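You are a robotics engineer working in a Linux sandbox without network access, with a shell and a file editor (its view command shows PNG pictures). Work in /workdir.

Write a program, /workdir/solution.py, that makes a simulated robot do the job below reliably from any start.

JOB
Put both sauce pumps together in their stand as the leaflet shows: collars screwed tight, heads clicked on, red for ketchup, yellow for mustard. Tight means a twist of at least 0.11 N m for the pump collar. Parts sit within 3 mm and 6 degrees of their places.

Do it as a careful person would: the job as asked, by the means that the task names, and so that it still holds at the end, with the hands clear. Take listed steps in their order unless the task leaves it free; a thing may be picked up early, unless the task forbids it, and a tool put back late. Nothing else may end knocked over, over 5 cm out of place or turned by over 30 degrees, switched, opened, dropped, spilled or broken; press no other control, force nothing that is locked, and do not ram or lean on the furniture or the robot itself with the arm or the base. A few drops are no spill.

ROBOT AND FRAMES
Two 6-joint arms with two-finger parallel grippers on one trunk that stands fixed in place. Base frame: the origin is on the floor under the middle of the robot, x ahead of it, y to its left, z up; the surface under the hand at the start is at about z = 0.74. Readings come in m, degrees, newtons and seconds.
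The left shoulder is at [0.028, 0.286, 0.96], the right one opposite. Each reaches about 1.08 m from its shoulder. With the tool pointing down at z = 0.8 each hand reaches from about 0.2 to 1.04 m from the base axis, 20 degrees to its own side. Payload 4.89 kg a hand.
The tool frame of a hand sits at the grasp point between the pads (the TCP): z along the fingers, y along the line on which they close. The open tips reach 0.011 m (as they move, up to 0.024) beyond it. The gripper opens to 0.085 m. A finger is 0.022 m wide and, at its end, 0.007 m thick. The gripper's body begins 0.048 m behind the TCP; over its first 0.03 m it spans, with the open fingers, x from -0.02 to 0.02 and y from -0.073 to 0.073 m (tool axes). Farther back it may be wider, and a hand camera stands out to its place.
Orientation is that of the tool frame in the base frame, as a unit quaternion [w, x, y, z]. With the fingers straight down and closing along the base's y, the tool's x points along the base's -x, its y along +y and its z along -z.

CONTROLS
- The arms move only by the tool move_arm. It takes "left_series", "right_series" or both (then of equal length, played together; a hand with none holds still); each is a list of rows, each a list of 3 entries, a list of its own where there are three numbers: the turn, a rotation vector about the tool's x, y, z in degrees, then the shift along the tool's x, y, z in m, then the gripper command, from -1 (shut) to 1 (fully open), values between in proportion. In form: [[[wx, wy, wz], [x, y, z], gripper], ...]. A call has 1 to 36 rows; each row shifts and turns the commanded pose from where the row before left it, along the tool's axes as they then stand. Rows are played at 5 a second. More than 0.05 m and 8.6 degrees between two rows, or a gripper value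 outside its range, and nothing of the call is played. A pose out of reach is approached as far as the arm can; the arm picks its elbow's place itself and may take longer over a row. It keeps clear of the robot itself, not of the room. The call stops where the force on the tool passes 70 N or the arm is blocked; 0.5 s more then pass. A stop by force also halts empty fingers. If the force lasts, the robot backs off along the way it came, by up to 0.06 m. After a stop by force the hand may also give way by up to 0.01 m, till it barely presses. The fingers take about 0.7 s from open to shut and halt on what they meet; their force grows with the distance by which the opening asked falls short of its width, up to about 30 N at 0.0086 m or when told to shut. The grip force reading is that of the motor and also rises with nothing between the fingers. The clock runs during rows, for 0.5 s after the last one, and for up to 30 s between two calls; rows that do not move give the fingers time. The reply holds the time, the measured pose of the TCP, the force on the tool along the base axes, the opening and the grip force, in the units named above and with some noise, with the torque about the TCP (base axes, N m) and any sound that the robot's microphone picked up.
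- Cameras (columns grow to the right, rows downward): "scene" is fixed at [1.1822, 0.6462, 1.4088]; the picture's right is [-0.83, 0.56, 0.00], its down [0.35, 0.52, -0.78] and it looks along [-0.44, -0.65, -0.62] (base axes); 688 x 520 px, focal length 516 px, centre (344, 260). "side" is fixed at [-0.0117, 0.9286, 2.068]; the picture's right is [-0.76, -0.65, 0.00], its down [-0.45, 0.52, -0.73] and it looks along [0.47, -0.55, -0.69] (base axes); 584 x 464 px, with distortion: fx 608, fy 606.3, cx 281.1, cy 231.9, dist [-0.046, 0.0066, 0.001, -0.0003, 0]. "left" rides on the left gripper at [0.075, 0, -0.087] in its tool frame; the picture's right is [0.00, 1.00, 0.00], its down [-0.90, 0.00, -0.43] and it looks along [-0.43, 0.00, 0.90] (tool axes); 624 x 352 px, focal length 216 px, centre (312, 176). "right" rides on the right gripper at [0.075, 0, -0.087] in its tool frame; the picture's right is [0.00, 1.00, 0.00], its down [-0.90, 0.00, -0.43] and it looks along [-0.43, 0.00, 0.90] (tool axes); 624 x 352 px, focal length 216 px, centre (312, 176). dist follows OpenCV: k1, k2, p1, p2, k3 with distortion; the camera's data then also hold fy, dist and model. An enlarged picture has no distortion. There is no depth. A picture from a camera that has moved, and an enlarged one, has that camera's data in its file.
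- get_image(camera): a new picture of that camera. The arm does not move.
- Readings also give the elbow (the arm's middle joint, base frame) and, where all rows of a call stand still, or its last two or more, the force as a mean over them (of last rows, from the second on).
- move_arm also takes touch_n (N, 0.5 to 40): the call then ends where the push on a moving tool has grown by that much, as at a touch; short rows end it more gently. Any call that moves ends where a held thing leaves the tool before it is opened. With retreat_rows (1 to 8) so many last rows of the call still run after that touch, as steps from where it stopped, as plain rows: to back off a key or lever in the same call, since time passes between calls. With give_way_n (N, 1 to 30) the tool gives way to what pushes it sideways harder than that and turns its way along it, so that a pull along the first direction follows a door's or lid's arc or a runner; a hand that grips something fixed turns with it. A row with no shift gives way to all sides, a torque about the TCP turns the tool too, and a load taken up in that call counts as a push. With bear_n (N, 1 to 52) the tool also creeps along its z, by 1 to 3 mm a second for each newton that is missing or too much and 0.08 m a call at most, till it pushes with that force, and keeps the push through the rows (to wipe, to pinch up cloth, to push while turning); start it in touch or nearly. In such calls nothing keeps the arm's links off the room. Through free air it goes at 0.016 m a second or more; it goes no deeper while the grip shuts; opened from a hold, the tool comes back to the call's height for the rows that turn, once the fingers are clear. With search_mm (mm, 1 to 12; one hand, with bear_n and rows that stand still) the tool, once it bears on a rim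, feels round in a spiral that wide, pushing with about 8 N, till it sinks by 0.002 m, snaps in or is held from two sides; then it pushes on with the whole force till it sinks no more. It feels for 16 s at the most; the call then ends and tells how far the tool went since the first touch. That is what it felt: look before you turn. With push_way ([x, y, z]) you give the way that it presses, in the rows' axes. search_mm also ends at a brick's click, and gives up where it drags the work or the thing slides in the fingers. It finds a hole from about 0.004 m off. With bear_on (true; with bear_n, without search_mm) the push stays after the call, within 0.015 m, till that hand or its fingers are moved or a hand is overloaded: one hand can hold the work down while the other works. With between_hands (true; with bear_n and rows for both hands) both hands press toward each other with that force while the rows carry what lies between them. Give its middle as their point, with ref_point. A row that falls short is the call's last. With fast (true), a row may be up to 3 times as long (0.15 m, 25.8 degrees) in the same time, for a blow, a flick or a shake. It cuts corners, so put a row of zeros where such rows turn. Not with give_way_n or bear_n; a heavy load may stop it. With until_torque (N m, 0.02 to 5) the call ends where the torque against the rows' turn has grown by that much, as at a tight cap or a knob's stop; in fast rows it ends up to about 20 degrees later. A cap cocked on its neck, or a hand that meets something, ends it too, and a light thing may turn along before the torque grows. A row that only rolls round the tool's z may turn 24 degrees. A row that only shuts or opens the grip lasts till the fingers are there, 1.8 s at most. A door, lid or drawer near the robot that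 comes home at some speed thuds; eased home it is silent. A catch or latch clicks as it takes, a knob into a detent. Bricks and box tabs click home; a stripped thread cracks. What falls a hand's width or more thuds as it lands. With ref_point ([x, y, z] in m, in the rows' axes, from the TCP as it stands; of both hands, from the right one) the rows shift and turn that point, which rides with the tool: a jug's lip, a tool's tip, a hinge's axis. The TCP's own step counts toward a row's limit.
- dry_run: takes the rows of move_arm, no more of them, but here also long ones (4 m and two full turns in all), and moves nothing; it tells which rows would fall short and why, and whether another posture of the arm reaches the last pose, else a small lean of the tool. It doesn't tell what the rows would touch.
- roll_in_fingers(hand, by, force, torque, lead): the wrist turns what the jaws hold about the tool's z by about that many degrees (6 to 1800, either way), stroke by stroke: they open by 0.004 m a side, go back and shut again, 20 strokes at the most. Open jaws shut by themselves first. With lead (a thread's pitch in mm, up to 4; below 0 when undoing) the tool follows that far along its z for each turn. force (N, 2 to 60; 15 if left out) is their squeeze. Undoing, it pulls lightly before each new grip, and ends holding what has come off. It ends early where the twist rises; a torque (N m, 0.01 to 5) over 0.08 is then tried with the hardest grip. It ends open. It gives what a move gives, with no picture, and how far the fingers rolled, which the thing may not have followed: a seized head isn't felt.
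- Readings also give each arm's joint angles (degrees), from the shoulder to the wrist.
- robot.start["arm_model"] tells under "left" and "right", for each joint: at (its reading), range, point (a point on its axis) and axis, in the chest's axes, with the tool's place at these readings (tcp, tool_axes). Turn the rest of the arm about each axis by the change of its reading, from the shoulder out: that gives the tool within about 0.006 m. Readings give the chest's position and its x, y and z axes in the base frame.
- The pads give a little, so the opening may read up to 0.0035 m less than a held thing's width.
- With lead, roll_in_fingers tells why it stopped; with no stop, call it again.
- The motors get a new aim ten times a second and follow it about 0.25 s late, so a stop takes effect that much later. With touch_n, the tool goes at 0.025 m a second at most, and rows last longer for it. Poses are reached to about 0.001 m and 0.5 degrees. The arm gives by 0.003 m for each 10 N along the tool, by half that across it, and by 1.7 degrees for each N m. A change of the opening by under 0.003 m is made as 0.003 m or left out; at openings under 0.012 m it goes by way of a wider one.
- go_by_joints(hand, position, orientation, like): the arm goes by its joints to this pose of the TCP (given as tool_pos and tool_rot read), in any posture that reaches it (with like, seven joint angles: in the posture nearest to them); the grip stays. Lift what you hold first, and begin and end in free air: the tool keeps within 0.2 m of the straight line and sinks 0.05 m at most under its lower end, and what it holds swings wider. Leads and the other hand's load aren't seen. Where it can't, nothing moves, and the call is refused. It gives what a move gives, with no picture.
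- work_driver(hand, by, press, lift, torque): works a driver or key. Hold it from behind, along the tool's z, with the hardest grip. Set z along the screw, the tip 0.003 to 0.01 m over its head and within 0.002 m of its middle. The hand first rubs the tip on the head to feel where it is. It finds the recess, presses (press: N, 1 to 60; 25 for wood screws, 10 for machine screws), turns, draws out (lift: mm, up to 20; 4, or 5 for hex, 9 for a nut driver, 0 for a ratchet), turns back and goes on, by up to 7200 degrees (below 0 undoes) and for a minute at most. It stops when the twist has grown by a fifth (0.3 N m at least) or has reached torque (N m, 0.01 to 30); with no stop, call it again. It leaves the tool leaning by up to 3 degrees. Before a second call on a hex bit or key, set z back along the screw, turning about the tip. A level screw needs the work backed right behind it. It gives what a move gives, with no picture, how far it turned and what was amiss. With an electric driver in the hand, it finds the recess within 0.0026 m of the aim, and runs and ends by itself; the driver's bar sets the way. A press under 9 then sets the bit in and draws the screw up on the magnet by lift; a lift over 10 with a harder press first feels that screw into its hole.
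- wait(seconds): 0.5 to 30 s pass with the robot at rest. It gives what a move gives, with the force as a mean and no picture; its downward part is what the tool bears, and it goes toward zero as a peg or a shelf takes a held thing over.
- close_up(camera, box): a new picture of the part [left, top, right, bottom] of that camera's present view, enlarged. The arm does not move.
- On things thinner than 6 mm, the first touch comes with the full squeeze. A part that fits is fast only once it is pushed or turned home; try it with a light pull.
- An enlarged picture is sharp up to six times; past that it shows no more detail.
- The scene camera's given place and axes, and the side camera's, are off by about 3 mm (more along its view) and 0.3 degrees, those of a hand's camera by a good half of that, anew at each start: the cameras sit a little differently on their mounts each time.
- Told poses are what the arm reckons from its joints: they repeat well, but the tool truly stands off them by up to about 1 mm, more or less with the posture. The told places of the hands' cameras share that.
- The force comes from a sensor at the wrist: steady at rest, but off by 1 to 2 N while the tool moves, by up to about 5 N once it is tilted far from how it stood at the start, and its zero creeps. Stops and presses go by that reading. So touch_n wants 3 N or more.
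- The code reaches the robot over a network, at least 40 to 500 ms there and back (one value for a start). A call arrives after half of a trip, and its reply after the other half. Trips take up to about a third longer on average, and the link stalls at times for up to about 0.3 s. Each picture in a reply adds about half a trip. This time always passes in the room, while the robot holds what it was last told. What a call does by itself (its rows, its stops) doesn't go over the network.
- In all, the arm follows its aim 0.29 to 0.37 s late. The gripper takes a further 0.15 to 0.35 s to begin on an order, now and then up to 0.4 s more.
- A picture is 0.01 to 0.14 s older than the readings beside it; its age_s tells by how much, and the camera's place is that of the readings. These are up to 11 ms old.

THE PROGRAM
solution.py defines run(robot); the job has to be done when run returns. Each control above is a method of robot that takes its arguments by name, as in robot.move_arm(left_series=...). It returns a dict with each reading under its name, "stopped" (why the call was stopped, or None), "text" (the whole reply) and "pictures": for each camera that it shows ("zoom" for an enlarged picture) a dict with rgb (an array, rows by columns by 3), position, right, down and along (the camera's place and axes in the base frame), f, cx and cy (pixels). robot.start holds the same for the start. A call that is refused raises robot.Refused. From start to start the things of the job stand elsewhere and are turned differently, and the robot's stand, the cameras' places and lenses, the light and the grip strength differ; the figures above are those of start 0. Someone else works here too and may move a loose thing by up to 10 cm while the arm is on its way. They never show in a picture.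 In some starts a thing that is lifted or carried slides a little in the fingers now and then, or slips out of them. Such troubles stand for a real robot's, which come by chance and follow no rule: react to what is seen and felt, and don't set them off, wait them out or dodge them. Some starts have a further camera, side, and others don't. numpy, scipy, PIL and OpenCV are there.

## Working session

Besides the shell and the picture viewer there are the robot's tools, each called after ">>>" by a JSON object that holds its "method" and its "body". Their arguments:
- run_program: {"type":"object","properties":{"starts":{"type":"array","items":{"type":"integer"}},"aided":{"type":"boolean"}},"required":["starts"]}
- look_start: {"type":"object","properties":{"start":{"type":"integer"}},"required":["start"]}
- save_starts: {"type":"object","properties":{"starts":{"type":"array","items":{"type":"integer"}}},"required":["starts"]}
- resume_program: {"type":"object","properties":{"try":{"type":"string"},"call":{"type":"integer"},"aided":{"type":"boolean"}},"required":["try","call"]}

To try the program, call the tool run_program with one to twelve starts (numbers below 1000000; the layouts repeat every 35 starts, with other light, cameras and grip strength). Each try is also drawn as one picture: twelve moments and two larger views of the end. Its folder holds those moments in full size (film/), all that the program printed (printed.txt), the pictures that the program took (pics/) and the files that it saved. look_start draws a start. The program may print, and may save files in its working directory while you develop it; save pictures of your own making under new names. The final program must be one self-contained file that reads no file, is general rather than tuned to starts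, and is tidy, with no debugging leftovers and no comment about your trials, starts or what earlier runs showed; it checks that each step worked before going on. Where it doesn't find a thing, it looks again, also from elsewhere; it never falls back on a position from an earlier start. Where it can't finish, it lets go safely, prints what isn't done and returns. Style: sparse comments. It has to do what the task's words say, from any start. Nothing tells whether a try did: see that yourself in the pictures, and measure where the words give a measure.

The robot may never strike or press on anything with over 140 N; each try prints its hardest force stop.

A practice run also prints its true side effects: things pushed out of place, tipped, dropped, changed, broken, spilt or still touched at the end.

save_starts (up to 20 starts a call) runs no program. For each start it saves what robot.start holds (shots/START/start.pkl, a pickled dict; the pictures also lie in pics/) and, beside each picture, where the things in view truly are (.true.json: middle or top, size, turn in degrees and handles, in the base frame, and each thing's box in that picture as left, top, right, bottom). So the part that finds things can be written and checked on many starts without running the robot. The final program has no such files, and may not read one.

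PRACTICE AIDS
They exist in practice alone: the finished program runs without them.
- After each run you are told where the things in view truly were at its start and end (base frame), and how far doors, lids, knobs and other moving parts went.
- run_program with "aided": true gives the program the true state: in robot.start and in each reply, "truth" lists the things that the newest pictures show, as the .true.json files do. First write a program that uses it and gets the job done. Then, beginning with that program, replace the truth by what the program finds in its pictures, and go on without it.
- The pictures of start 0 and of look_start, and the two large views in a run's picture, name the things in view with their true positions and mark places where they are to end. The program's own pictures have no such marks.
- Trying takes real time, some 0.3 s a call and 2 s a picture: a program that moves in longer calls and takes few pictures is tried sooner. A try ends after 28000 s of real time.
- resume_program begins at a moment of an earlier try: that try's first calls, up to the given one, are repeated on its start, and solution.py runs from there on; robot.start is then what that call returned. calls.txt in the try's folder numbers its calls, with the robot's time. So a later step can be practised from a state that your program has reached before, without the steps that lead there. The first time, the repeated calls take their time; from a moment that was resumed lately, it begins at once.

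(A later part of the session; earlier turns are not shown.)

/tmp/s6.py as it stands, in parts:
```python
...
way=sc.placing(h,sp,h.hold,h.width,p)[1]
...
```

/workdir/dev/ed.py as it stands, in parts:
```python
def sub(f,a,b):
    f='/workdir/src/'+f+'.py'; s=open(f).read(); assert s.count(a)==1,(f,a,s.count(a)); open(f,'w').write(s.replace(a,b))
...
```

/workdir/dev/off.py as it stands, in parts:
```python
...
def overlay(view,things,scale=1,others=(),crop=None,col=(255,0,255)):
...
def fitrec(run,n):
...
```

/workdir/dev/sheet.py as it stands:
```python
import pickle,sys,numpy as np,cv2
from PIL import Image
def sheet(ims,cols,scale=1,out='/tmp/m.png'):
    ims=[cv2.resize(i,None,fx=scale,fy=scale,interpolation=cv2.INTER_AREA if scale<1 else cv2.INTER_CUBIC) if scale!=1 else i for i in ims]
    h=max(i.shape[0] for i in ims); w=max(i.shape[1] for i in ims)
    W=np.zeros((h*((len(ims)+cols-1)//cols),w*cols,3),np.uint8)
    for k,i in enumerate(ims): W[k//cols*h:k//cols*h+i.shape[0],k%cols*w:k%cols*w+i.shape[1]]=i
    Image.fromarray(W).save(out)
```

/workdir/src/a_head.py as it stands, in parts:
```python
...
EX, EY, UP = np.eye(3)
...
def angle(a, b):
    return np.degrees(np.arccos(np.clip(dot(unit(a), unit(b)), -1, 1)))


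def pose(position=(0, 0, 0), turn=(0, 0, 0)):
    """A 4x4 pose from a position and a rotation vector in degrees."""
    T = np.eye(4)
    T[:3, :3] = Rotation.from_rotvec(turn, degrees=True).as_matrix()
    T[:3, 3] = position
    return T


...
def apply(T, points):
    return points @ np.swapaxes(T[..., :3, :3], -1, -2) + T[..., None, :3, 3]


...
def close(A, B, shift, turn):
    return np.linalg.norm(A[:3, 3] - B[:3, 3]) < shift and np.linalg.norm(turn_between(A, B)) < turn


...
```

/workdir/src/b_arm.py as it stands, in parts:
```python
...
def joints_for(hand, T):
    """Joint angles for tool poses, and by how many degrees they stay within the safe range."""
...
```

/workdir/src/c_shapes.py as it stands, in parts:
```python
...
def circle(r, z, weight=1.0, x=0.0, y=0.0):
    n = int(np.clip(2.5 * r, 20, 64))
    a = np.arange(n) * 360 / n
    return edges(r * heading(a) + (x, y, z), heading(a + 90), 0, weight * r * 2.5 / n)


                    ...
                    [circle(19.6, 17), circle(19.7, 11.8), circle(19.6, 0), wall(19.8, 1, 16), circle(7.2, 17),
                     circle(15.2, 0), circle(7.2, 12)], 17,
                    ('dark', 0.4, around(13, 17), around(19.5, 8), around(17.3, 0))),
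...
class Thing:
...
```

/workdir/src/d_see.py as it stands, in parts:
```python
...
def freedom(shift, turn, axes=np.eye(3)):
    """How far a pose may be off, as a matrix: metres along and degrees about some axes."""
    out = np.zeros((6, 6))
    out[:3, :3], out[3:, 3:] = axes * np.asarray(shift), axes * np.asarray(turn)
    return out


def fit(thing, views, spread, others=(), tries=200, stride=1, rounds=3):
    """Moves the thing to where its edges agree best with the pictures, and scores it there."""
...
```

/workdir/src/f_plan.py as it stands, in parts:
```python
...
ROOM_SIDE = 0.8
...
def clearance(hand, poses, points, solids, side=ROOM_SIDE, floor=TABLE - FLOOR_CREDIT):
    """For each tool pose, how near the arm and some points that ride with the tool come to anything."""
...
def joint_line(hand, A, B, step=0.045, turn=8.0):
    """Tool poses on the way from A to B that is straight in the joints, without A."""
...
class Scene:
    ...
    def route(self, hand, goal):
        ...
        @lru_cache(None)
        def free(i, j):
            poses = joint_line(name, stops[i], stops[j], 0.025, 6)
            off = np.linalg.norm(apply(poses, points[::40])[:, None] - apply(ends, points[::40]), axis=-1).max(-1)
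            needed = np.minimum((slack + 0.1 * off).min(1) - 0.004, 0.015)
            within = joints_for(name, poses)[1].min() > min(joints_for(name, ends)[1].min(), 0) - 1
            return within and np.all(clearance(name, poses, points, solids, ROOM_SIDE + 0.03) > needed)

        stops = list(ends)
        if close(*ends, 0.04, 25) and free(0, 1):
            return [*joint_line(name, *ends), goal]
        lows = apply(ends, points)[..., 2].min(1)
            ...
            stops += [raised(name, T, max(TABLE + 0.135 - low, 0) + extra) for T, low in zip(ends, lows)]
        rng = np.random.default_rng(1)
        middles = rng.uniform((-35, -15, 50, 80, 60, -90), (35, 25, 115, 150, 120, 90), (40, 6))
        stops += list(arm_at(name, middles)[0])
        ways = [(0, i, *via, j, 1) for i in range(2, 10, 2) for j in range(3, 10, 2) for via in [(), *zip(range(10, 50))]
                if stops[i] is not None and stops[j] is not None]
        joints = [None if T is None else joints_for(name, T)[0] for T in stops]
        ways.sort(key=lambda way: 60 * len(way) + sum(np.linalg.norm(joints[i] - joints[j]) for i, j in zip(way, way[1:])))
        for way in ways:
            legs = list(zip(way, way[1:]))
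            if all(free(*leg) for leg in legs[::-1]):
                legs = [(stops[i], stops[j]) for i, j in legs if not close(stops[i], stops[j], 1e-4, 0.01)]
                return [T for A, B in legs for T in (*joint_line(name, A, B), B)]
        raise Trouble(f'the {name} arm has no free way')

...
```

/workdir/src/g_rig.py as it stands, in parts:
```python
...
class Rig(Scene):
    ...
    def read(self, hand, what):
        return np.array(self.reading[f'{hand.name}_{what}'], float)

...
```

```bash
cd /workdir; sed -n 260,500p src/h_job.py
```

```text
        grey, steps = view.rgb.mean(2), np.arange(-1.5, 1.6, 0.25)

        def brightness(r, z, x=0, y=0):
            return np.percentile(sample(grey, view.project(apply(trial.T, (around(r, z, 40) + (x, y, 0)) * MM))[0][None]), 70)

        level = brightness(4, 20) if part.kind == 'ball' else min(brightness(10, 23, x, y) for x in steps for y in steps)
        debug('note', f'bore {part.kind} {level / brightness(11, 55):.2f}')
        return level > 0.5 * brightness(11, 55)

    def landed(self, pump, kind):
        """Looks on the pump for a part that is nowhere on the table, and returns it if it sits right there."""
        part, hand = Thing(kind, pump.seat(kind), pump.colour), self.nearest_hand(pump.seat(kind)[:3, 3])
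        part.colour = {'head': pump.colour, 'ball': 'glitter', 'spring': 'glitter', 'plunger': 'dark', 'collar': 'dark'}.get(kind)
        self.things.append(part)
        if kind not in ('ball', 'spring'):
            self.go(hand, self.viewpoint(hand, at(pump.mouth(kind)) + around(0.012, 0.01), 0.2, (55, 70)))
            self.post_watcher(hand, pump, kind, hand.aim)
        return part if self.seated(hand, pump, part) else None

    # ------------------------------------------------------------ putting on

    def align(self, hand, pump):
        """Brings the held part over its mouth, by what both cameras show."""
        part = hand.held
        way = self.placing(hand, part, hand.hold, hand.width, pump)[1]
        for _ in range(4):
            if way is None:
                break
            self.post_watcher(hand, pump, part.kind, way.hover, way.final, way.away)
            if not close(hand.aim, way.hover, 0.02, 10):
                self.go(hand, shifted(way.hover, UP * 0.025))
            arrived = self.creep(hand, (way.hover, 0.005), (way.hover, 1))
            views = self.observe(hand, pump, part)
            slid = [shifted(part.T, -UP * length) for length in (0.009, 0.018)]
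            swung = [turned(part.T, at(hand.aim, z=0.012), hand.aim[:3, 1] * turn) for turn in (-18, 18) if part.kind != 'ball']
            if not self.measure(part, views, *slid, *swung):
                break
            hand.hold = inverse(part.T) @ views[0].tool
            way = self.placing(hand, part, hand.hold, hand.width, pump)[1]
            if arrived and way and close(hand.aim, way.hover, 0.003, 2.5):
                return way
        self.set_down(hand)
        raise Missing(f'the {part.kind} could not be lined up as it was held')

    def lower(self, hand, way, probes):
        """Lowers the held part through its mouth, feeling beside it where it catches, and tells whether it went in."""
        depth = (way.entry - way.final)[2, 3]
        # A collar that has met the thread must not be lifted again: the barrel would come with it.
        enough = {'head': depth - 0.001, 'collar': 0.008}.get(hand.held.kind, 0.002)
        end = way.final if way.drop else shifted(way.final, -UP * 0.0012)
        legs = [(way.hover, 0.001), (way.hover, 1), (shifted(way.entry, UP * 0.004), 0.004)]
        if depth > 0.02:
            legs += [(shifted(way.entry, -UP * 0.004), 0.0015), (shifted(way.final, UP * 0.008), 0.004)]
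        self.creep(hand, *[leg for leg in legs if leg[0][2, 3] > way.final[2, 3]], (end, 0.0015))
        for probe in [*probes, None]:
            short = (self.tool(hand) - way.final)[2, 3]
            debug('note', f'lowered: short {short * 1000:.1f} of depth {depth * 1000:.1f}, drop {way.drop * 1000:.1f}')
            if short < enough or probe is None:
                return short < enough
            start = shifted(way.final, probe + UP * (short + 0.002))
            self.play({hand: [shifted(hand.aim, UP * 0.002), start, start]})
            self.creep(hand, (shifted(end, probe), 0.0015))

    def click(self, hand, pump, way):
        """Pushes a head home; if the grip is too weak for that, the fingertips press on its top."""
        self.creep(hand, (shifted(hand.aim, -UP * 0.02), 0.0015), touch=24)
        heard, head = 'snap' in self.reading['text'], hand.held
        self.back_off(hand, way.opening, BACK_OFF)
        head.T = pump.seat('head')
        if not heard:
            top = at(head.T, z=head.shape.height + fingertip(0))
            poses = frame(top, -UP, heading(np.arange(0, 360, 30)))
            press = poses[np.argmin(strain(hand.name, poses, shifted(poses, UP * BACK_OFF)) + travel(hand.name, hand.aim, poses))]
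            self.go(hand, shifted(press, UP * 0.035))
            self.fingers(hand, 0)
            self.creep(hand, (shifted(press, UP * 0.012), 0.004), (shifted(press, -UP * 0.01), 0.0015), touch=28)
            self.play({hand: line(hand.aim, shifted(press, UP * BACK_OFF), 0.01)})
            self.fingers(hand, OPEN)

    def insert(self, hand, pump):
        part = hand.held
        for probes in ((), PROBES):
            way = self.align(hand, pump)
            if self.lower(hand, way, probes):
                break
            self.play({hand: line(hand.aim, way.hover, 0.005)})
        else:
            raise Trouble(f'the {part.kind} caught on its way down')
        if part.kind == 'head':
            self.click(hand, pump, way)
        else:
            self.back_off(hand, way.opening, BACK_OFF)
            part.T = shifted(part.T, -UP * way.drop)
        if not self.seated(hand, pump, part):
            raise Missing(f'the {part.kind} does not sit right')
        return part

    def put_on(self, pump, kind):
        hand, part = next((hand for hand in self.hands.values() if hand.held), None), None
        if hand is None and len(self.loose(kind)) < sum(kind not in other.parts for other in self.pumps):
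            part = not any(map(pump.bears, self.loose(kind))) and self.landed(pump, kind)
        pump.parts[kind] = part or self.insert(hand or self.fetch(pump, kind), pump)

    # ------------------------------------------------------------ the collar

    @contextmanager
    def reached_in(self, hand, goal, opening, length):
        """The hand goes straight on to the goal, and lets go and draws back whatever happens there."""
        try:
            if not self.creep(hand, (goal @ pose(-UP * length), 0.002), (goal, 0.005)):
                raise Trouble(f'the {hand.name} hand met something at the pump')
            yield
        finally:
            self.back_off(hand, opening, length)

    def clamp(self, hand, width):
        self.fingers(hand, 0)
        debug('note', f'clamp {hand.gap * 1000:.1f}')
        if not holds(hand.gap, width):
            raise Trouble(f'the {hand.name} hand has no hold at the pump')

    def offset(self, view, thing, spread, starts=(0,)):
        """How far a built part is off its known place, as this picture has it."""
        trials = [fit(Thing(thing.kind, shifted(thing.T, start)), [view], spread, self.others(thing), 600) for start in starts]
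        trial = max(trials, key=lambda trial: trial.score)
        debug('fit', self, 'offset', [view], trial, thing.T, self.others(thing))
        if trial.score < 0.2:
            raise Missing(f'the {thing.kind} is not where it was')
        return (trial.T - thing.T)[:3, 3]

    def screw(self, turner, first, span):
        """One stroke on the collar, in small steps once it bites. Tells whether the collar got tight."""
        def turned_on(T, degrees, pitch=PITCH):
            return shifted(turned(T, at(T, z=TURN_PIVOT), -UP * degrees), -UP * pitch * degrees / 360)

        def torque():
            return (self.read(turner, 'ft_torque') - np.cross(TURN_PIVOT * turner.aim[:3, 2], self.read(turner, 'force')))[2]

        self.play({turner: [turner.aim] * 2})
        idle, used, twist, bites = torque(), 0, 0, 0
        self.clamp(turner, 0.039)
        while twist < TIGHT and used < span + (12 if bites else -4):
            if bites:
                self.play({turner: [turned_on(turner.aim, 3 if twist > 0.1 else 6)] * 3})
            else:
                rows = [turned_on(turner.aim, turn) for turn in np.linspace(0, span - used, int((span - used) / 8) + 2)[1:]]
                bites = 0 if self.play({turner: rows}, until_torque=0.08) else 5
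            used = wrap(bearing(first[:3, 1]) - bearing(turner.aim[:3, 1]) - 150) + 150
            twist = abs(torque() - idle)
            bites = 4 if twist > 0.06 else max(bites - 1, 0)
            debug('note', f'twist {twist:.3f} at {used:.0f}')
        if twist < TIGHT:
            self.fingers(turner, TURN_OPENING)
            self.play({turner: [turned_on(first, turn, 0) for turn in np.arange(used, 0, -STROKE_STEP)] + [first] * 2})
        return twist >= TIGHT

    def side_look(self, hand, pump):
        """How far the pump is off its known place, and how high the collar stands over the barrel's hexagon."""
        cover, collar = pump.parts['cover'], pump.parts['collar']
        view = self.look(hand, np.vstack([body(cover), body(collar)]))
        off = self.offset(view, cover, freedom((0.001, 0.002, 0.001), 0, hand.aim[:3, :3]))
        collar.T = pump.seat('collar', TIGHT_HEIGHT)
        gap = (self.offset(view, collar, freedom(0.001, 0), off + np.outer((0, 0.003, 0.006), UP)) - off)[2]
        collar.T = shifted(collar.T, UP * gap)
        debug('note', f'collar gap {gap * 1000:.1f}')
        return off, gap

    def screw_down(self, turner, collar, stroke):
        self.go(turner, stroke[0] @ pose(-UP * TURN_AWAY), TURN_OPENING, make_room=False)
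        view = self.look(turner, body(collar) + 0.01 * unit(body(collar) - collar.middle))
        off = self.offset(view, collar, freedom((0.002, 0.002, 0.001), 0))
        first, span = shifted(stroke[0], (at(collar.T) + off - at(stroke[0], z=TURN_PIVOT)) * (1, 1, 0)), STROKE_STEP * (len(stroke) - 1)
        with self.reached_in(turner, first, TURN_OPENING, TURN_AWAY):
            return any(self.screw(turner, first, span) for _ in range(1400 // span))

    def tighten(self, pump):
        """One hand keeps the barrel from turning while the other screws the collar down."""
        holder, hold, stroke = self.wrench(pump, self.refused)
        self.refused.append(hold)
        turner, across = self.other(holder), hold[:3, 1]
        debug('note', f'holder {holder.name} way {bearing(hold[:3, 2]):.0f} stroke {len(stroke) * 8 - 8} lean {angle(stroke[0][:3, 2], -UP):.0f}')
        if clearance(turner.name, turner.aim, turner.skin(0.012), arm_solids(holder.name, hold, OPEN)) < 0.02:
            self.park(turner)
        self.go(holder, hold @ pose(-UP * HOLD_AWAY), HOLD_OPENING)
        off, gap = self.side_look(holder, pump)
        if not pump.tight:
            with self.reached_in(holder, shifted(hold, across * (across @ off)), HOLD_OPENING, HOLD_AWAY):
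                self.clamp(holder, 0.044)
                pump.tight = self.screw_down(turner, pump.parts['collar'], stroke)
            off, gap = self.side_look(holder, pump)
        pump.tight = pump.tight and gap < 0.002
        if not pump.tight:
            raise Trouble('the collar is not down and tight')

    # ------------------------------------------------------------ the whole

    def persist(self, step, *arguments):
        """Does a step; after a mishap does it again, with a new look round where that may help."""
        unsure, self.mistaken, self.refused = not self.things, [], []
        for attempt in range(ATTEMPTS):
            try:
                if unsure:
                    self.look_round()
                return step(*arguments)
            except Trouble as trouble:
                print(f'Mishap: {trouble}.')
                unsure = isinstance(trouble, Missing) or attempt % 2 == 1 or not self.things
                debug('trouble', self, trouble)
        raise Trouble('too many mishaps')

    def work(self):
        self.calibrate()
        for kind in SEATS:
            for pump in self.pumps:
                debug('note', f'=== {kind} {pump.colour}')
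                self.persist(self.put_on, pump, kind)
                if kind == 'collar':
                    self.persist(self.tighten, pump)

    def stand_clear(self):
        for hand in self.hands.values():
            with suppress(Trouble):
                if hand.held:
                    self.set_down(hand)
        for hand in self.hands.values():
            with suppress(Trouble):
                self.park(hand)

    def left_to_do(self):
        for pump in self.pumps:
            steps = [f'put on the {kind}' for kind in SEATS if kind not in pump.parts] + ['tighten the collar'] * (not pump.tight)
            if steps:
                yield f'Not done on the {pump.colour} pump: ' + ', '.join(steps) + '.'


def run(robot):
    job = Job(robot)
    with suppress(Trouble):
        job.work()
    job.stand_clear()
    print('\n'.join(job.left_to_do()) or 'Both pumps are assembled.')
```

```bash
cd /workdir; cat src/d_see.py src/e_find.py
```

```text
# ---------------------------------------------------------------- seeing

MOUNT = frame((0.075, 0, -0.087), (-0.4314, 0, 0.9021), EY)


class View:
    """A hand camera's picture, with the camera's pose, the tool's pose and the picture's gradient tensor."""

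    def __init__(self, picture, mount_error, gap):
        self.rgb = np.asarray(picture['rgb'], np.float32)
        camera = self.camera(picture)
        self.eye, self.axes, self.tool = at(camera, *mount_error), camera[:3, :3].T, camera @ inverse(MOUNT)
        self.hand = [(self.tool @ box.T, box) for box in finger_boxes(gap)]
        self.f, self.centre = picture['f'], np.array([picture['cx'], picture['cy']]) - 0.5
        self.size = np.array(self.rgb.shape[1::-1])
        smooth = cv2.GaussianBlur(self.rgb, (0, 0), 0.8)
        gx, gy = (cv2.Scharr(smooth, -1, dx, 1 - dx) / 32 for dx in (1, 0))
        self.tensor = np.dstack([(gx * gx).mean(2), (gx * gy).mean(2), (gy * gy).mean(2)])
        self.noise = 1.5 + 2.5 * np.sqrt(np.percentile(self.tensor[..., 0] + self.tensor[..., 2], 40))

    @staticmethod
    def camera(picture):
        return frame(picture['position'], picture['along'], np.array(picture['right']))

    def project(self, points):
        local = (points - self.eye) @ self.axes.T
        depth = np.maximum(local[..., 2], 1e-6)
        return self.centre + self.f * local[..., :2] / depth[..., None], depth

    def shows(self, uv, margin=2):
        return np.all((uv > margin) & (uv < self.size - 1 - margin), -1)

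    def hidden(self, points, solids, slack):
        return blocked(points, self.eye, solids, slack)


def blocked(points, eye, solids, slack):
    out = np.zeros(len(points), bool)
    if len(points):
        middle = points.mean(0)
        spread, way = np.linalg.norm(points - middle, axis=1).max(), eye - middle
        for T, solid in solids:
            off = T[:3, 3] - middle
            if np.linalg.norm(off - way * np.clip(off @ way / (way @ way), 0, 1)) < spread + solid.reach:
                out |= solid.blocks((points - T[:3, 3]) @ T[:3, :3], (eye - points) @ T[:3, :3], slack)
    return out


def sample(image, uv):
    uv = np.asarray(uv, np.float32)
    return cv2.remap(image, uv[..., 0], uv[..., 1], cv2.INTER_LINEAR, borderMode=cv2.BORDER_REPLICATE)


def contour(thing, view, others=(), stride=1):
    """The visible edge samples of a thing: points, pixels, picture normals, pixels per metre and weights."""
    rows = thing.shape.edges[::stride]
    points, tangents, radius = apply(thing.T, rows[:, :3]), rows[:, 3:6] @ thing.T[:3, :3].T, rows[:, 6:7]
    ray = view.eye - points
    square = ray - tangents * dot(ray, tangents)[:, None]
    lean = np.abs(radius) / np.maximum(np.linalg.norm(square, axis=1, keepdims=True), 1e-9)
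    points = points + radius * np.sqrt(np.maximum(1 - lean ** 2, 0)) * unit(np.cross(tangents, ray))
    points = points + np.abs(radius) * np.minimum(lean, 1) * unit(square)
    uv, depth = view.project(points)
    facing = np.linalg.norm(np.cross(tangents, unit(ray)), axis=1)
    keep = view.shows(uv) & (lean[:, 0] < 0.9) & (facing > 0.15)
    if thing.kind not in ('spring', 'ball'):
        keep[keep] = ~view.hidden(points[keep], thing.solids(), 0.0007)
    keep[keep] = ~view.hidden(points[keep], others, 0.0003)
    keep[keep] = ~view.hidden(points[keep], view.hand, -0.0008)
    points, uv, depth = points[keep], uv[keep], depth[keep]
    across = np.cross(points - view.eye, tangents[keep])
    across /= np.linalg.norm(across @ view.axes[:2].T, axis=1, keepdims=True) + 1e-12
    return points, uv, across @ view.axes[:2].T, across * (view.f / depth)[:, None], rows[keep, 7] * facing[keep]


class Evidence:
    """The picture edges near a thing's outline in some views, as a function of a small move of the thing."""
    PEAKS = 5

    def __init__(self, thing, views, others, span, stride=1):
        self.middle = thing.middle
        parts = [self.gather(thing, view, others, span, stride) for view in views]
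        parts = [p for p in parts if p] or [(np.zeros((1, 6)), *np.zeros((2, 1, self.PEAKS)), np.zeros(1))]
        self.slope, self.where, self.strength, self.weight = (np.concatenate(p).astype(np.float32) for p in zip(*parts))
        self.seen = self.weight.sum() * stride / thing.shape.edges[:, 7].sum()

    def gather(self, thing, view, others, span, stride):
        if not view.shows(view.project(self.middle)[0], -0.1 * view.f / np.linalg.norm(self.middle - view.eye)):
            return None
        points, uv, normal, gain, weight = contour(thing, view, others, stride)
        if len(points) < 3:
            return None
        n = int(span * np.linalg.norm(gain, axis=1).mean()) + 4
        steps = np.arange(-n, n + 1)
        t = sample(view.tensor, uv[:, None] + steps[:, None] * normal[:, None])
        nx, ny = normal.T[..., None]
        energy = np.maximum(t[..., 0] * nx * nx + 2 * t[..., 1] * nx * ny + t[..., 2] * ny * ny, 0)
        aligned = (energy / (t[..., 0] + t[..., 2] + 1e-6)) ** 4
        size = np.sqrt(energy)
        a, b, c = size[:, :-2], size[:, 1:-1], size[:, 2:]
        nearby = cv2.dilate(size.astype(np.float32), np.ones((1, 7)))
        strength = (aligned * energy / (energy + view.noise ** 2 + 0.1 * nearby ** 2))[:, 1:-1] * ((b >= a) & (b > c))
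        where = steps[1:-1] + np.clip(0.5 * (a - c) / (a - 2 * b + c - 1e-9), -0.5, 0.5)
        best = np.argsort(-strength, 1)[:, :self.PEAKS]
        slope = np.hstack([gain, np.cross(points - self.middle, gain) * np.pi / 180])
        return slope, np.take_along_axis(where, best, 1), np.take_along_axis(strength, best, 1), weight

    def tolerance(self, blur):
        return np.hypot(0.7, blur * np.linalg.norm(self.slope[:, :3], axis=1))[:, None]

    def scores(self, moves, blur):
        off = (self.where - (moves.astype(np.float32) @ self.slope.T)[..., None]) / self.tolerance(blur)
        return (self.strength * np.exp(-0.5 * off * off)).max(-1) @ self.weight / (self.weight.sum() + 1e-9)

    def climb(self, move, blur, centre, spread):
        """One reweighted least squares step, with a normal prior on the move."""
        tolerance = self.tolerance(blur)
        pull = self.strength * np.exp(-0.5 * ((self.where - (self.slope @ move)[:, None]) / tolerance) ** 2)
        mass = (pull ** 2).sum(1) + 1e-9
        aim = (pull ** 2 * self.where).sum(1) / mass
        weight = 0.1 * self.weight * pull.max(1) / tolerance[:, 0] ** 2
        A = self.slope @ spread
        step = np.linalg.solve(A.T @ (A * weight[:, None]) + np.eye(A.shape[1]), A.T @ (weight * (aim - self.slope @ centre)))
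        return centre + spread @ step


def freedom(shift, turn, axes=np.eye(3)):
    """How far a pose may be off, as a matrix: metres along and degrees about some axes."""
    out = np.zeros((6, 6))
    out[:3, :3], out[3:, 3:] = axes * np.asarray(shift), axes * np.asarray(turn)
    return out


def fit(thing, views, spread, others=(), tries=200, stride=1, rounds=3):
    """Moves the thing to where its edges agree best with the pictures, and scores it there."""
    rng = np.random.default_rng(0)
    size = np.linalg.norm(thing.shape.edges[:, :3] - (0, 0, thing.shape.height / 2), axis=1).mean()
    span = np.linalg.norm(spread[:3], axis=1).max() + 0.5 * size * np.radians(np.linalg.norm(spread[3:], axis=1).max())
    centre = np.zeros(6)
    for k in range(rounds):
        seen = Evidence(thing, views, others, 2 * span, stride)
        blur = max(0.25 * span, 0.0001)
        starts = [np.zeros(6)]
        if tries and k == 0:
            moves = rng.normal(size=(tries, 6)) * rng.uniform(0.3, 1.2, (tries, 1)) @ spread.T
            starts += list(moves[np.argsort(-seen.scores(moves, blur))[:4]])
        for i, move in enumerate(starts):
            for b in np.geomspace(blur, 0.0001, 7):
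                move = seen.climb(move, b, centre, spread)
            starts[i] = move
        move = starts[np.argmax(seen.scores(np.array(starts), 0.0002))]
        thing.T = shifted(turned(thing.T, seen.middle, move[3:]), move[:3])
        centre, span = centre - move, min(span, 0.002)
    thing.score, thing.seen = float(seen.scores(move[None], 0.0003)[0]), seen.seen
    return thing


def mount_error(picture, gap):
    """Where the camera sits off its told place, in its own axes, from the look of the open fingers."""
    view = View(picture, np.zeros(3), gap)
    view.hand = []
    fingers = Thing('pads', view.tool, shape=pads(gap))
    fit(fingers, [view], freedom((0.0015, 0.0015, 0.004), 0, view.axes.T), tries=1500)
    return view.axes @ (view.tool - fingers.T)[:3, 3], fingers.score


# ---------------------------------------------------------------- finding things on the table

def rests(tilt, step=360, spins=(0,), first=0, last=360):
    """Orientations with the axis at a tilt, for all ways round."""
    return [spin(way) @ pose(turn=EY * tilt) @ spin(own) for way in range(first, last, step) for own in spins]


BOARD_TOP = TABLE + 0.008
RESTS = {
    'left board': [rests(0, 3)], 'right board': [rests(0, 3)], 'stand': [rests(0, 3, last=180), rests(0, 3, first=180)],
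    'leaflet': [rests(0, 1, first=way, last=way + 90) for way in range(-45, 315, 90)],
    'jar': [rests(0), rests(9, 36)],
    'cover': [rests(0), rests(6, 45)],
    'barrel': [rests(0, 15, last=60), rests(86, 5, (0, 30), last=180), rests(86, 5, (0, 30), first=180)],
    'ball': [rests(0)],
    'spring': [rests(0, 90), rests(90, 10, (0, 90, 180, 270), first=90, last=270)],
    'plunger': [rests(0), rests(95, 6), rests(86, 6)],
    'collar': [rests(0), rests(18, 45)],
    'head': [rests(0, 15), rests(22, 60, range(0, 360, 24)), rests(82, 12, (-74, 74))],
}
FLOORS = ('left board', 'right board', 'stand')
FLAT = (*FLOORS, 'leaflet')


def lowest(thing):
    rows = thing.shape.edges
    upward = (rows[:, 3:6] @ thing.T[:3, :3].T)[:, 2]
    return (apply(thing.T, rows[:, :3])[:, 2] - np.abs(rows[:, 6]) * np.sqrt(1 - np.minimum(upward ** 2, 1))).min()


def body(thing):
    return np.vstack([apply(thing.T, solid.skin(0.02)) for solid in thing.shape.solids])


def solids_of(things):
    return [solid for thing in things for solid in thing.solids()]


def distance(points, solids, limit=0.03):
    """Signed distance from points to the nearest solid; what is beyond the limit counts as the limit."""
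    flat = points.reshape(-1, 3)
    out = np.full(len(flat), limit)
    low, high = flat.min(0), flat.max(0)
    for T, solid in solids:
        if np.linalg.norm(T[:3, 3] - np.clip(T[:3, 3], low, high)) < solid.reach + limit:
            local = (flat - T[:3, 3]) @ T[:3, :3]
            near = np.flatnonzero(np.einsum('ij,ij->i', local, local) < (solid.reach + limit) ** 2)
            out[near] = np.minimum(out[near], solid.distance(local[near]))
    return out.reshape(points.shape[:-1])


def looks(points, views, others):
    """Which part of some points on a surface shows red, yellow, blue, green or dark, or glitters as small steel does."""
    found = [np.zeros((1, 4))]
    for view in views:
        uv = view.project(points)[0]
        uv = uv[None, view.shows(uv) & ~view.hidden(points, others, 0.001) & ~view.hidden(points, view.hand, -0.001)]
        if uv.size:
            energy = sample(view.tensor, uv)[0] @ (1, 0, 1)
            found.append(np.c_[cv2.cvtColor(sample(view.rgb, uv), cv2.COLOR_RGB2HSV)[0], energy / (energy + view.noise ** 2)])
    hue, saturation, value, busy = np.vstack(found).T
    vivid = saturation * value > 12 + 0.2 * value
    out = {name: np.mean(vivid & (np.abs(wrap(hue - middle)) < width))
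           for name, middle, width in (('red', 357, 22), ('yellow', 48, 22), ('blue', 212, 28), ('green', 145, 32))}
    return {**out, 'dark': np.mean(~vivid & (value < 130)), 'glitter': (busy.mean() / 0.75) ** 2}


def judge(thing, views, others):
    """The edge score, lowered where the surface looks wrong or little of the thing was seen."""
    score = thing.score * thing.seen / (thing.seen + 0.15)
    for names, expected, points in thing.shape.patches:
        shiny = names == ['glitter']
        share = looks(apply(thing.T, points), views, others if shiny else others + thing.solids())
        thing.colour = max(names, key=share.get)
        score *= np.clip(share[thing.colour] / expected, 0.25, 2 if shiny else 1)
    return score


def leeway(thing):
    """How far a roughly known pose of a resting thing may be off."""
    if thing.kind in FLAT:
        return freedom((0.003, 0.003, 0.0005), (0, 0, 2))
    return freedom((0.002, 0.002, 0.0007), (1, 1, 5)) if thing.axis[2] > 0.999 else freedom(0.002, 5)


def refit(thing, views, spread, others, slides, stride=1):
    """Long parts also match, less well, when slid or spun along themselves: tries those poses too."""
    steps = np.arange(-5, 6) if slides else np.zeros(1)
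    if thing.kind == 'spring':
        moves = [(0.00185 * k, 90 * k) for k in steps] if slides else [(0, turn) for turn in range(0, 360, 45)]
    elif thing.kind in ('barrel', 'plunger'):
        moves = [(0.0025 * k, turn) for k in steps[::2] for turn in ((0, 20, 40) if thing.kind == 'barrel' else (0,))]
    else:
        return thing
    tries = [Thing(thing.kind, thing.T @ pose(UP * slide, UP * turn)) for slide, turn in [(0, 0)] + moves]
    thing.T = max(tries, key=lambda t: judge(fit(t, views, spread * 0.5, others, 0, stride, 1), views, others)).T
    return fit(thing, views, spread, others, 600)


class Search:
    """Casts the picture edges of all views onto level planes, where edges that lie in a plane add up."""
    CELL, RISE, PAD = 0.002, 0.004, 130

    def __init__(self, views, low, high):
        self.views, self.low = views, np.array(low)
        self.cells = np.ceil((np.array(high) - low) / self.CELL).astype(int)
        self.rays = [self.edge_rays(view) for view in views]
        self.planes = {}
        above = {'rgb': np.zeros((400, 400, 3)), 'position': UP * 10, 'along': -UP, 'right': EX, 'f': 4000, 'cx': 200, 'cy': 200}
        self.above = View(above, np.zeros(3), 0.085)
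        self.above.hand = []

    @staticmethod
    def edge_rays(view):
        xx, xy, yy = np.moveaxis(view.tensor, -1, 0)
        turn, energy = 0.5 * np.arctan2(2 * xy, xx - yy), np.hypot(2 * xy, xx - yy)
        normal = np.dstack([np.cos(turn), np.sin(turn)])
        uv = np.dstack(np.meshgrid(*map(np.arange, view.size))).astype(np.float32)
        strength = energy / (energy + view.noise ** 2 + 0.1 * cv2.dilate(energy, np.ones((7, 7))))
        keep = (energy >= sample(energy, uv + normal)) & (energy > sample(energy, uv - normal)) & (strength > 0.35)
        rays = np.c_[(uv[keep] - view.centre) / view.f, np.ones(keep.sum())] @ view.axes
        across = np.cross(rays, np.c_[-normal[keep][:, 1], normal[keep][:, 0]] @ view.axes[:2])
        rays = rays / -np.minimum(rays[:, 2:], -0.2)
        weight = strength[keep] * np.exp(2j * np.arctan2(across[:, 1], across[:, 0])) / view.f
        keep = ~view.hidden(view.eye + rays * (view.eye[2] - TABLE), view.hand, -0.002)
        return rays[keep], weight[keep]

    def explain(self, thing):
        """Takes the edges of a known thing out of the search."""
        solids = thing.solids()[1 if thing.kind in FLOORS else 0:]
        for i, (view, (rays, weight)) in enumerate(zip(self.views, self.rays)):
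            keep = ~view.hidden(view.eye + rays * (view.eye[2] - TABLE), solids, -0.0012)
            self.rays[i] = rays[keep], weight[keep]
        self.planes = {}

    def plane(self, level):
        if level not in self.planes:
            size = self.cells + 2 * self.PAD
            field, cover = np.zeros(size.prod(), complex), np.zeros(size, np.float32)
            for view, (rays, weight) in zip(self.views, self.rays):
                drop = view.eye[2] - TABLE - level * self.RISE
                cell = np.rint(((view.eye + rays * drop)[:, :2] - self.low) / self.CELL).astype(int) + self.PAD
                keep = np.all((cell >= 0) & (cell < size), 1)
                np.add.at(field, cell[keep] @ (size[1], 1), weight[keep] * drop / self.CELL)
                corners = np.c_[(np.array([(0, 0), (1, 0), (1, 1), (0, 1)]) * view.size - view.centre) / view.f, np.ones(4)] @ view.axes
                corners = ((view.eye + corners * drop / -np.minimum(corners[:, 2:], -0.2))[:, :2] - self.low) / self.CELL
                cover += cv2.fillConvexPoly(np.zeros(size, np.uint8), np.int32(corners[:, ::-1] + self.PAD), 1)
            field = cv2.GaussianBlur(np.float32(np.dstack([field.real, field.imag]).reshape(*size, 2)), (0, 0), 0.75)
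            field *= (2 / (cover + 0.7))[..., None]
            field *= 100 / np.maximum(np.hypot(field[..., 0], field[..., 1]), 1)[..., None]
            turns = np.arange(8) * np.pi / 4
            self.planes[level] = [np.int8(field[..., 0] * np.cos(a) + field[..., 1] * np.sin(a)) for a in turns]
        return self.planes[level]

    def match(self, thing):
        """The coarse score of a thing, as it is posed over the origin, for every cell."""
        points, _, _, across, weight = contour(thing, self.above)
        cells = np.rint(points[:, :2] / self.CELL).astype(int) + self.PAD
        levels = np.rint((points[:, 2] - TABLE) / self.RISE).astype(int)
        turns = np.rint(bearing(across) / 22.5).astype(int) % 8
        total = np.zeros(self.cells, np.int16)
        picks = np.searchsorted(np.cumsum(weight), (np.arange(64) + 0.5) / 64 * weight.sum())
        for k in picks:
            (i, j), (n, m) = cells[k], self.cells
            total += self.plane(levels[k])[turns[k]][i:i + n, j:j + m]
        return total

    def guesses(self, kind, count, boards):
        """The most likely poses of a kind of thing, for each way in which it may rest."""
        grid = self.low + self.CELL * np.moveaxis(np.indices(self.cells), 0, -1)
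        off_board = np.full(self.cells, 1.0)
        for board in boards:
            local = (grid - board.T[:2, 3]) @ board.T[:2, :2]
            off_board = np.minimum(off_board, (np.abs(local) - board.shape.solids[0].half[:2]).max(-1))
        out = []
        for family in RESTS[kind]:
            best, which, poses = np.zeros(self.cells, np.int16), np.zeros(self.cells, np.int16), []
            slack = 0.004 if family[0][2, 2] > 0.999 else 0.03
            floors = [(TABLE, True)] if kind in FLAT else [(TABLE, off_board > -slack), (BOARD_TOP, off_board < slack)]
            for turn in family:
                thing = Thing(kind, turn)
                resting = shifted(turn, -thing.middle * (1, 1, 0) - UP * (0 if kind in FLAT else lowest(thing)))
                for floor, allowed in floors:
                    poses.append(shifted(resting, UP * floor))
                    total = self.match(Thing(kind, poses[-1])) * allowed
                    which[total > best] = len(poses) - 1
                    np.maximum(best, total, out=best)
            peaks = np.argwhere((best == cv2.dilate(best, np.ones((7, 7)))) & (best > 500))
            for i, j in peaks[np.argsort(-best[tuple(peaks.T)])[:count]]:
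                out.append(Thing(kind, shifted(poses[which[i, j]], (*grid[i, j], 0))))
        return out

    def confirms(self, thing, others):
        """Whether a known thing is still at its place."""
        trial = fit(Thing(thing.kind, thing.T), self.views, leeway(thing), others, 100, 2, 2)
        there = judge(trial, self.views, others) > max(0.15, 0.65 * thing.score * (thing.kind not in FLAT))
        thing.T = trial.T if there else thing.T
        return there

    def find(self, kind, count, known, credible):
        """Up to so many things of a kind that keep out of the known ones and of each other."""
        others, found = solids_of(known), []
        guesses = self.guesses(kind, count + (1 if kind in FLAT else 3), [t for t in known if t.kind in FLOORS])
        guesses.sort(key=lambda t: -judge(fit(t, self.views, leeway(t), others, 100, 2, 2), self.views, others))
        for thing in guesses[:count + 3]:
            thing.score = judge(refit(thing, self.views, leeway(thing), others, thing.axis[2] < 0.7, 2), self.views, others)
        self.tried = guesses[:count + 3]
        for thing in sorted(guesses[:count + 3], key=lambda t: -t.score):
            body = apply(thing.T, thing.shape.edges[:, :3])
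            apart = all(np.linalg.norm(thing.middle - t.middle) > 0.016 for t in found)
            inside = np.mean(distance(body, others + solids_of(found)) < -0.002)
            if len(found) < count and thing.score > 0.15 and apart and inside < 0.1 and credible(thing):
                found.append(thing)
        for thing in found:
            self.explain(thing)
        return found
```

```bash
cd /workdir; cat /tmp/f1.py; cat dev/off.py; cat dev/ed.py; cat dev/resume.py; cat /tmp/s6.py | head -40; ls runs | tail -15
```

```text
exec(open('/workdir/dev/off.py').read())
import re
from multiprocessing import Pool
def one(a):
    run,n=a; R=fitrec(run,n); k=R['kind']; T=R['before']; V=R['V']; o=[]
    if abs(T[2,2])<0.7: return ''
    for S in (T,T@pose(UP*SHAPES[k].height,EX*180)):
        t=Thing(k,S); spread=freedom((0.003,0.003,0.001),(1,1,5) if abs(t.axis[2])>0.999 else 4)
        fit(t,V,spread,R['others'],600); o.append((t.score,judge(t,V,R['others'])))
    return f'{k} {run[1:3]}/{run[9:]}#{n} {o[0][0]:.2f}/{o[0][1]:.2f} flip {o[1][0]:.2f}/{o[1][1]:.2f} d {o[1][1]-o[0][1]:.2f}'
L=[(f.split('/')[-2],int(m[1])) for f in sorted(glob.glob('/workdir/runs/02[34]_start*/log.txt')) for m in re.finditer(r'#(\d+) inspect (collar|head|cover)',open(f).read())]
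with Pool(2) as p: out=[x for x in p.map(one,L) if x]
for k in ('collar','head','cover'):
    x=sorted([o for o in out if o.startswith(k)],key=lambda o:-float(o.split()[-1])); print(len(x)); print('\n'.join(x[:14 if k=='collar' else 5])); print('  ...',x[len(x)//2])
import pickle,glob,sys,time,os
sys.path.insert(0,'/workdir/dev'); sys.path.insert(0,'/workdir')
from sheet import sheet
for _f in sorted(glob.glob('/workdir/src/[a-y]_*.py')): exec(compile(open(_f).read(),_f,'exec'))
np.set_printoptions(precision=2,suppress=True,linewidth=170)
NAMES={'sauce jar':'jar','steel jar cover':'cover','pump barrel':'barrel','valve ball':'ball','pump spring':'spring','pump plunger':'plunger','pump collar':'collar','red pump head':'head','yellow pump head':'head','sauce pump stand':'stand'}
def load(s):
    return pickle.load(open(glob.glob(f'/workdir/runs/01[34]_start{s}/pics.pkl')[0],'rb'))
STARTS=[0,2,3,4,5,7,8,9,12,15,19,25,28,30,34]
def tool_of(state,h):
    w,x,y,z=state[h+'_tool_rot']; T=pose(state[h+'_tool_pos']); T[:3,:3]=Rotation.from_quat([x,y,z,w]).as_matrix(); return T
def truths(P):
    out=[]
    for p in P:
        for t in p.get('truth') or []:
            if not any(o['name']==t['name'] and np.linalg.norm(np.subtract(o['centre'],t['centre']))<0.004 for o in out): out.append(t)
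    return out
def overlay(view,things,scale=1,others=(),crop=None,col=(255,0,255)):
    im=view.rgb.astype(np.uint8); o=np.zeros(2)
    if crop is not None:
        uv,d=view.project(crop[0]); r=int(crop[1]*view.f/d)
        o=np.round(uv-r); 
        im=cv2.warpAffine(im,np.array([[1,0,-o[0]],[0,1,-o[1]]],float),(2*r,2*r)); scale=crop[2]/(2*r)
    im=cv2.resize(im,None,fx=scale,fy=scale,interpolation=cv2.INTER_CUBIC)
    for t in things:
        for u,v in (contour(t,view,others)[1]-o+0.5)*scale-0.5: cv2.circle(im,(int(round(u)),int(round(v))),0 if scale<1.2 else 1,col,-1)
    return im
def residuals(t,views,groups,others=()):
    """median signed residual (mm, along 'outward' from the given ref) per edge group"""
    out=[]
    for g in groups:
        tt=Thing(t.kind,t.T,shape=Shape(t.shape.solids,[g],t.shape.height/MM))
        r=[]
        for v in views:
            pts,uv,nrm,gain,w=contour(tt,v,others)
            if len(pts)<3: continue
            E=Evidence(tt,[v],others,0.0015)
            if len(E.weight)!=len(pts): continue
            k=np.argmax(E.strength*np.exp(-0.5*(E.where/np.linalg.norm(gain,axis=1)[:,None]/0.0008)**2),1); i=np.arange(len(k))
            r.append(np.c_[apply(inverse(t.T),pts),gain@t.T[:3,:3],E.where[i,k],E.strength[i,k]])
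        out.append(np.vstack(r) if r else np.zeros((0,8)))
    return out
def views_of(P,tags=('survey',)):
    cal={p['hand']:mount_error(p,0.0852)[0] for p in P if p['tag']=='open'}
    out=[]
    for p in P:
        if p['tag'] in tags:
            v=View(p,cal[p['hand']],p['state'][p['hand']+'_finger_gap']); v.tag=p['tag']; v.name=p['hand']; out.append(v)
    return out
def from_truth(t):
    k=NAMES.get(t['name'])
    if k is None: return None
    c=np.array(t['centre']); H=SHAPES[k].height
    return k,c,t['tilt'],t['yaw']
def regress(r,circ=True):
    r=r[r[:,7]>0.3]
    if len(r)<10: return None
    rad=unit(r[:,:3]*(1,1,0)); A=np.c_[dot(r[:,3:6],rad),r[:,5]]*1e-3; b=r[:,6]; w=r[:,7]/np.linalg.norm(r[:,3:6],axis=1)*1000
    x=np.zeros(2)
    for i in range(8):
        e=(b-A@x)*1000/np.linalg.norm(r[:,3:6],axis=1); ww=w/(1+(e/0.3)**2)
        x=np.linalg.solve(A.T@(A*ww[:,None]**2)+np.eye(2)*1e-1,A.T@(b*ww**2))
    return x,np.median(np.abs(e)),len(r)

import json
from PIL import Image
def fitrec(run,n):
    d=f'/workdir/runs/{run}/'; R=pickle.load(open(d+f'fits/{n:03d}.pkl','rb')); V=[]
    for call,name,eye,gap,me in R['views']:
        p=picture_of(run,call)
        v=View(p,me,gap); v.raw_eye=v.eye; v.eye=eye; v.name=name; V.append(v)
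    for v in V: v.hand=v.hand+[s for o in V if o is not v for s in hand_solids(o.tool,0.06)[8:]]
    things=[Thing(k,T,c) for k,T,c in R['things']]
    me=min([t for t in things if t.kind==R['kind']],key=lambda t:np.linalg.norm(t.T-R['T']))
    R.update(V=V,thing=Thing(R['kind'],R['T']),others=solids_of([t for t in things if t is not me]),all=things)
    return R

def picture_of(run,call):
    d=f'/workdir/runs/{run}/'
    k=[int(l.split()[0]) for l in open(d+'calls.txt') if 'close_up' in l].index(call)
    f=sorted(glob.glob(d+'pics/*_zoom.json'),key=lambda f:int(os.path.basename(f).split('_')[0]))[k]
    p=json.load(open(f)); p['rgb']=np.array(Image.open(f[:-4]+'png').convert('RGB')); return p

def scene_of(run,call=None):
    fs=sorted(glob.glob(f'/workdir/runs/{run}/state/*.pkl'),key=lambda f:int(os.path.basename(f)[:-4]))
    S=pickle.load(open(fs[-1] if call is None else f'/workdir/runs/{run}/state/{call}.pkl','rb'))
    hands={}
    for n,d in S['hands'].items():
        hands[n]=Hand(n,d['aim']); vars(hands[n]).update(d)
    sc=Scene(hands); sc.things=[Thing(*t[:3]) for t in S['things']]
    sc.pumps=[Pump(c) for c in WELLS]
    for p,d in zip(sc.pumps,S['pumps']): p.parts={k:sc.things[i] for k,i in d.items()}
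    return sc
def sub(f,a,b):
    f='/workdir/src/'+f+'.py'; s=open(f).read(); assert s.count(a)==1,(f,a,s.count(a)); open(f,'w').write(s.replace(a,b))
def between(f,a,b,new):
    f='/workdir/src/'+f+'.py'; s=open(f).read(); i=s.index(a); j=s.index(b,i) if b else len(s); open(f,'w').write(s[:i]+new+s[j:])
import sys,subprocess,pickle,base64
run,call,body=sys.argv[1:4]
state=base64.b64encode(open(f'/workdir/runs/{run}/state/{call}.pkl','rb').read())
open('/tmp/_res.py','w').write(f'''
import base64
def run(robot):
    S=pickle.loads(base64.b64decode({state!r}))
    spy=debug('start',robot)
    start=dict(robot.start); start['pictures']={{n:robot.get_image(camera=n)['pictures'][n] for n in SIDE}}
    spy.start=start
    job=Job(spy)
    for n,d in S['hands'].items():
        vars(job.hands[n]).update({{k:v for k,v in d.items() if k in ('aim','gap','grip','mount_error','calm')}})
    job.things=[Thing(*t[:3]) for t in S['things']]
    for t,s in zip(job.things,S['things']): t.score=s[3] if len(s)>3 else 0.4
    for p,d in zip(job.pumps,S['pumps']): p.parts={{k:job.things[i] for k,i in d.items()}}
    resumed(job,robot)

'''+open(body).read())
subprocess.run(['python3','/workdir/dev/build.py','/tmp/_res.py'])
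exec(open('/workdir/dev/off.py').read())
sc=scene_of('024_start6',160)
R=fitrec('024_start6',54)
sp=min([t for t in sc.things if t.kind=='spring'],key=lambda t:np.linalg.norm(t.middle-R['thing'].middle)); sp.T=R['T']
h=sc.hands['left']; h.aim=R['V'][0].tool; p=sc.pumps[0]
g=sc.grasp(sp,[h],p); print(g.T, sp.axis)
h.held=sp; h.hold=inverse(sp.T)@g.T; h.width=g.width; h.gap=0.0197; h.aim=g.lifted; sp.T=h.aim@inverse(h.hold)
way=sc.placing(h,sp,h.hold,h.width,p)[1]
sc.hands['right'].aim=frame((0.5,-0.42,1.06),-UP,-EX)
goal=shifted(way.hover,UP*0.025)
print(goal, joints_for('left',h.aim), joints_for('left',goal))
solids=sc.obstacles()+sc.other_arm(h); pts=h.skin(0.012)
print(clearance('left',sweep(h.aim,UP,np.arange(0,0.15,0.01)),pts,solids)*1000)
print(clearance('left',sweep(goal,UP,np.arange(0,0.15,0.01)),pts,solids)*1000)
try: print(len(sc.route(h,goal)))
except Trouble as e: print(e)
023_start4
023_start5
023_start7
024_start1
024_start12
024_start14
024_start15
024_start2
024_start27
024_start30
024_start33
024_start34
024_start6
024_start7
024_start9
```

```bash
cd /workdir; export OMP_NUM_THREADS=1 OPENBLAS_NUM_THREADS=1
cat > /tmp/e1.py <<'EOF'
exec(open('/workdir/dev/ed.py').read())
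sub('f_plan','''        def free(i, j):
            poses = joint_line(name, stops[i], stops[j], 0.025, 6)
            off = np.linalg.norm(apply(poses, points[::40])[:, None] - apply(ends, points[::40]), axis=-1).max(-1)
            needed = np.minimum((slack + 0.1 * off).min(1) - 0.004, 0.015)
            within = joints_for(name, poses)[1].min() > min(joints_for(name, ends)[1].min(), 0) - 1
            return within and np.all(clearance(name, poses, points, solids, ROOM_SIDE + 0.03) > needed)

        stops = list(ends)
        if close(*ends, 0.04, 25) and free(0, 1):
''','''        def room(i, j):
            """The least clearance on a leg, not counting what cannot be helped near the ends."""
            poses = joint_line(name, stops[i], stops[j], 0.025, 6)
            if joints_for(name, poses)[1].min() < min(joints_for(name, ends)[1].min(), 0) - 1:
                return 0
            off = np.linalg.norm(apply(poses, points[::40])[:, None] - apply(ends, points[::40]), axis=-1).max(-1)
            gaps = clearance(name, poses, points, solids, ROOM_SIDE + 0.03)
            return gaps[gaps < (slack + 0.1 * off).min(1) - 0.004].min(initial=1)

        stops = list(ends)
        if close(*ends, 0.04, 25) and room(0, 1) > 0.015:
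''')
sub('f_plan','''        for way in ways:
            legs = list(zip(way, way[1:]))
            if all(free(*leg) for leg in legs[::-1]):
''','''        for wanted, way in product((0.015, 0.004), ways):
            legs = list(zip(way, way[1:]))
            if all(room(*leg) > wanted for leg in legs[::-1]):
''')
sub('c_shapes','''circle(15.2, 0), circle(7.2, 12)], 17,''','''circle(15.2, 0), circle(7.2, 12), circle(5.8, 13.5)], 17,''')
EOF
python3 /tmp/e1.py; python3 /tmp/s6.py | tail -3; time python3 /tmp/f1.py
```

```text
[12.76 12.76 11.26 10.84 13.32 19.65 27.76 30.   30.   30.   30.   30.   30.   30.   30.  ]
[30. 30. 30. 30. 30. 30. 30. 30. 30. 30. 30. 30. 30. 30. 30.]
24
56
collar 24/30#105 0.32/0.25 flip 0.36/0.29 d 0.04
collar 24/30#175 0.33/0.25 flip 0.36/0.29 d 0.04
collar 24/30#115 0.32/0.24 flip 0.34/0.27 d 0.03
collar 24/30#135 0.33/0.25 flip 0.35/0.28 d 0.03
collar 24/30#145 0.34/0.25 flip 0.36/0.28 d 0.03
collar 24/30#125 0.35/0.26 flip 0.35/0.28 d 0.02
collar 24/30#155 0.34/0.25 flip 0.34/0.27 d 0.02
collar 24/1#95 0.02/0.00 flip 0.03/0.01 d 0.01
collar 24/30#165 0.34/0.25 flip 0.33/0.27 d 0.01
collar 23/30#88 0.01/0.01 flip 0.01/0.01 d 0.00
collar 23/5#92 0.51/0.21 flip 0.34/0.20 d -0.02
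collar 23/30#102 0.42/0.31 flip 0.28/0.22 d -0.09
collar 23/13#102 0.33/0.26 flip 0.20/0.16 d -0.10
collar 23/29#103 0.36/0.28 flip 0.21/0.17 d -0.10
  ... collar 23/26#106 0.42/0.33 flip 0.24/0.20 d -0.13
42
head 24/1#130 0.45/0.33 flip 0.65/0.52 d 0.19
head 24/1#162 0.24/0.16 flip 0.14/0.11 d -0.05
head 24/2#108 0.58/0.42 flip 0.42/0.33 d -0.09
head 24/27#114 0.55/0.40 flip 0.39/0.31 d -0.09
head 23/26#124 0.48/0.35 flip 0.28/0.22 d -0.13
  ... head 24/14#123 0.69/0.50 flip 0.34/0.27 d -0.22
52
cover 23/25#23 0.57/0.46 flip 0.40/0.30 d -0.16
cover 23/13#26 0.58/0.46 flip 0.36/0.28 d -0.18
cover 24/27#23 0.53/0.43 flip 0.33/0.25 d -0.18
cover 23/15#30 0.57/0.46 flip 0.34/0.26 d -0.19
cover 23/26#23 0.61/0.49 flip 0.38/0.29 d -0.19
  ... cover 24/34#28 0.60/0.48 flip 0.34/0.26 d -0.22
real	0m5.921s
user	0m10.133s
sys	0m0.665s
```

```bash
cd /workdir; export OMP_NUM_THREADS=1 OPENBLAS_NUM_THREADS=1
cat > /tmp/f2.py <<'EOF'
exec(open('/workdir/dev/off.py').read())
ims=[]
for run,n,flip in (('024_start30',105,1),('024_start30',165,1),('023_start5',92,0),('023_start26',106,0)):
    R=fitrec(run,n); T=R['before']; V=R['V']
    t=Thing('collar',T@pose(UP*0.017,EX*180) if flip else T); fit(t,V,freedom((0.003,0.003,0.001),(1,1,5)),R['others'],600)
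    v=V[0]; print(run,n,t.score,t.middle,angle(v.eye-t.middle,UP),v.noise)
    v.rgb=np.clip(255*(v.rgb/255)**0.6,0,255)
    ims.append(np.vstack([overlay(v,[],crop=(t.middle,0.027,380)),overlay(v,[t],crop=(t.middle,0.027,380))]))
Image.fromarray(np.hstack(ims)).save('/tmp/m.png')
EOF
python3 /tmp/f2.py
```

```text
024_start30 105 0.35675427317619324 [0.95 0.22 0.75] 33.21212593263495 3.4714699
024_start30 165 0.33434927463531494 [0.88 0.12 0.88] 33.39029226359502 3.594304
023_start5 92 0.47115764021873474 [ 0.71 -0.16  0.76] 23.957065536394513 3.5780888
023_start26 106 0.409479022026062 [ 0.7  -0.4   0.75] 6.32718720589186 2.5028567
```

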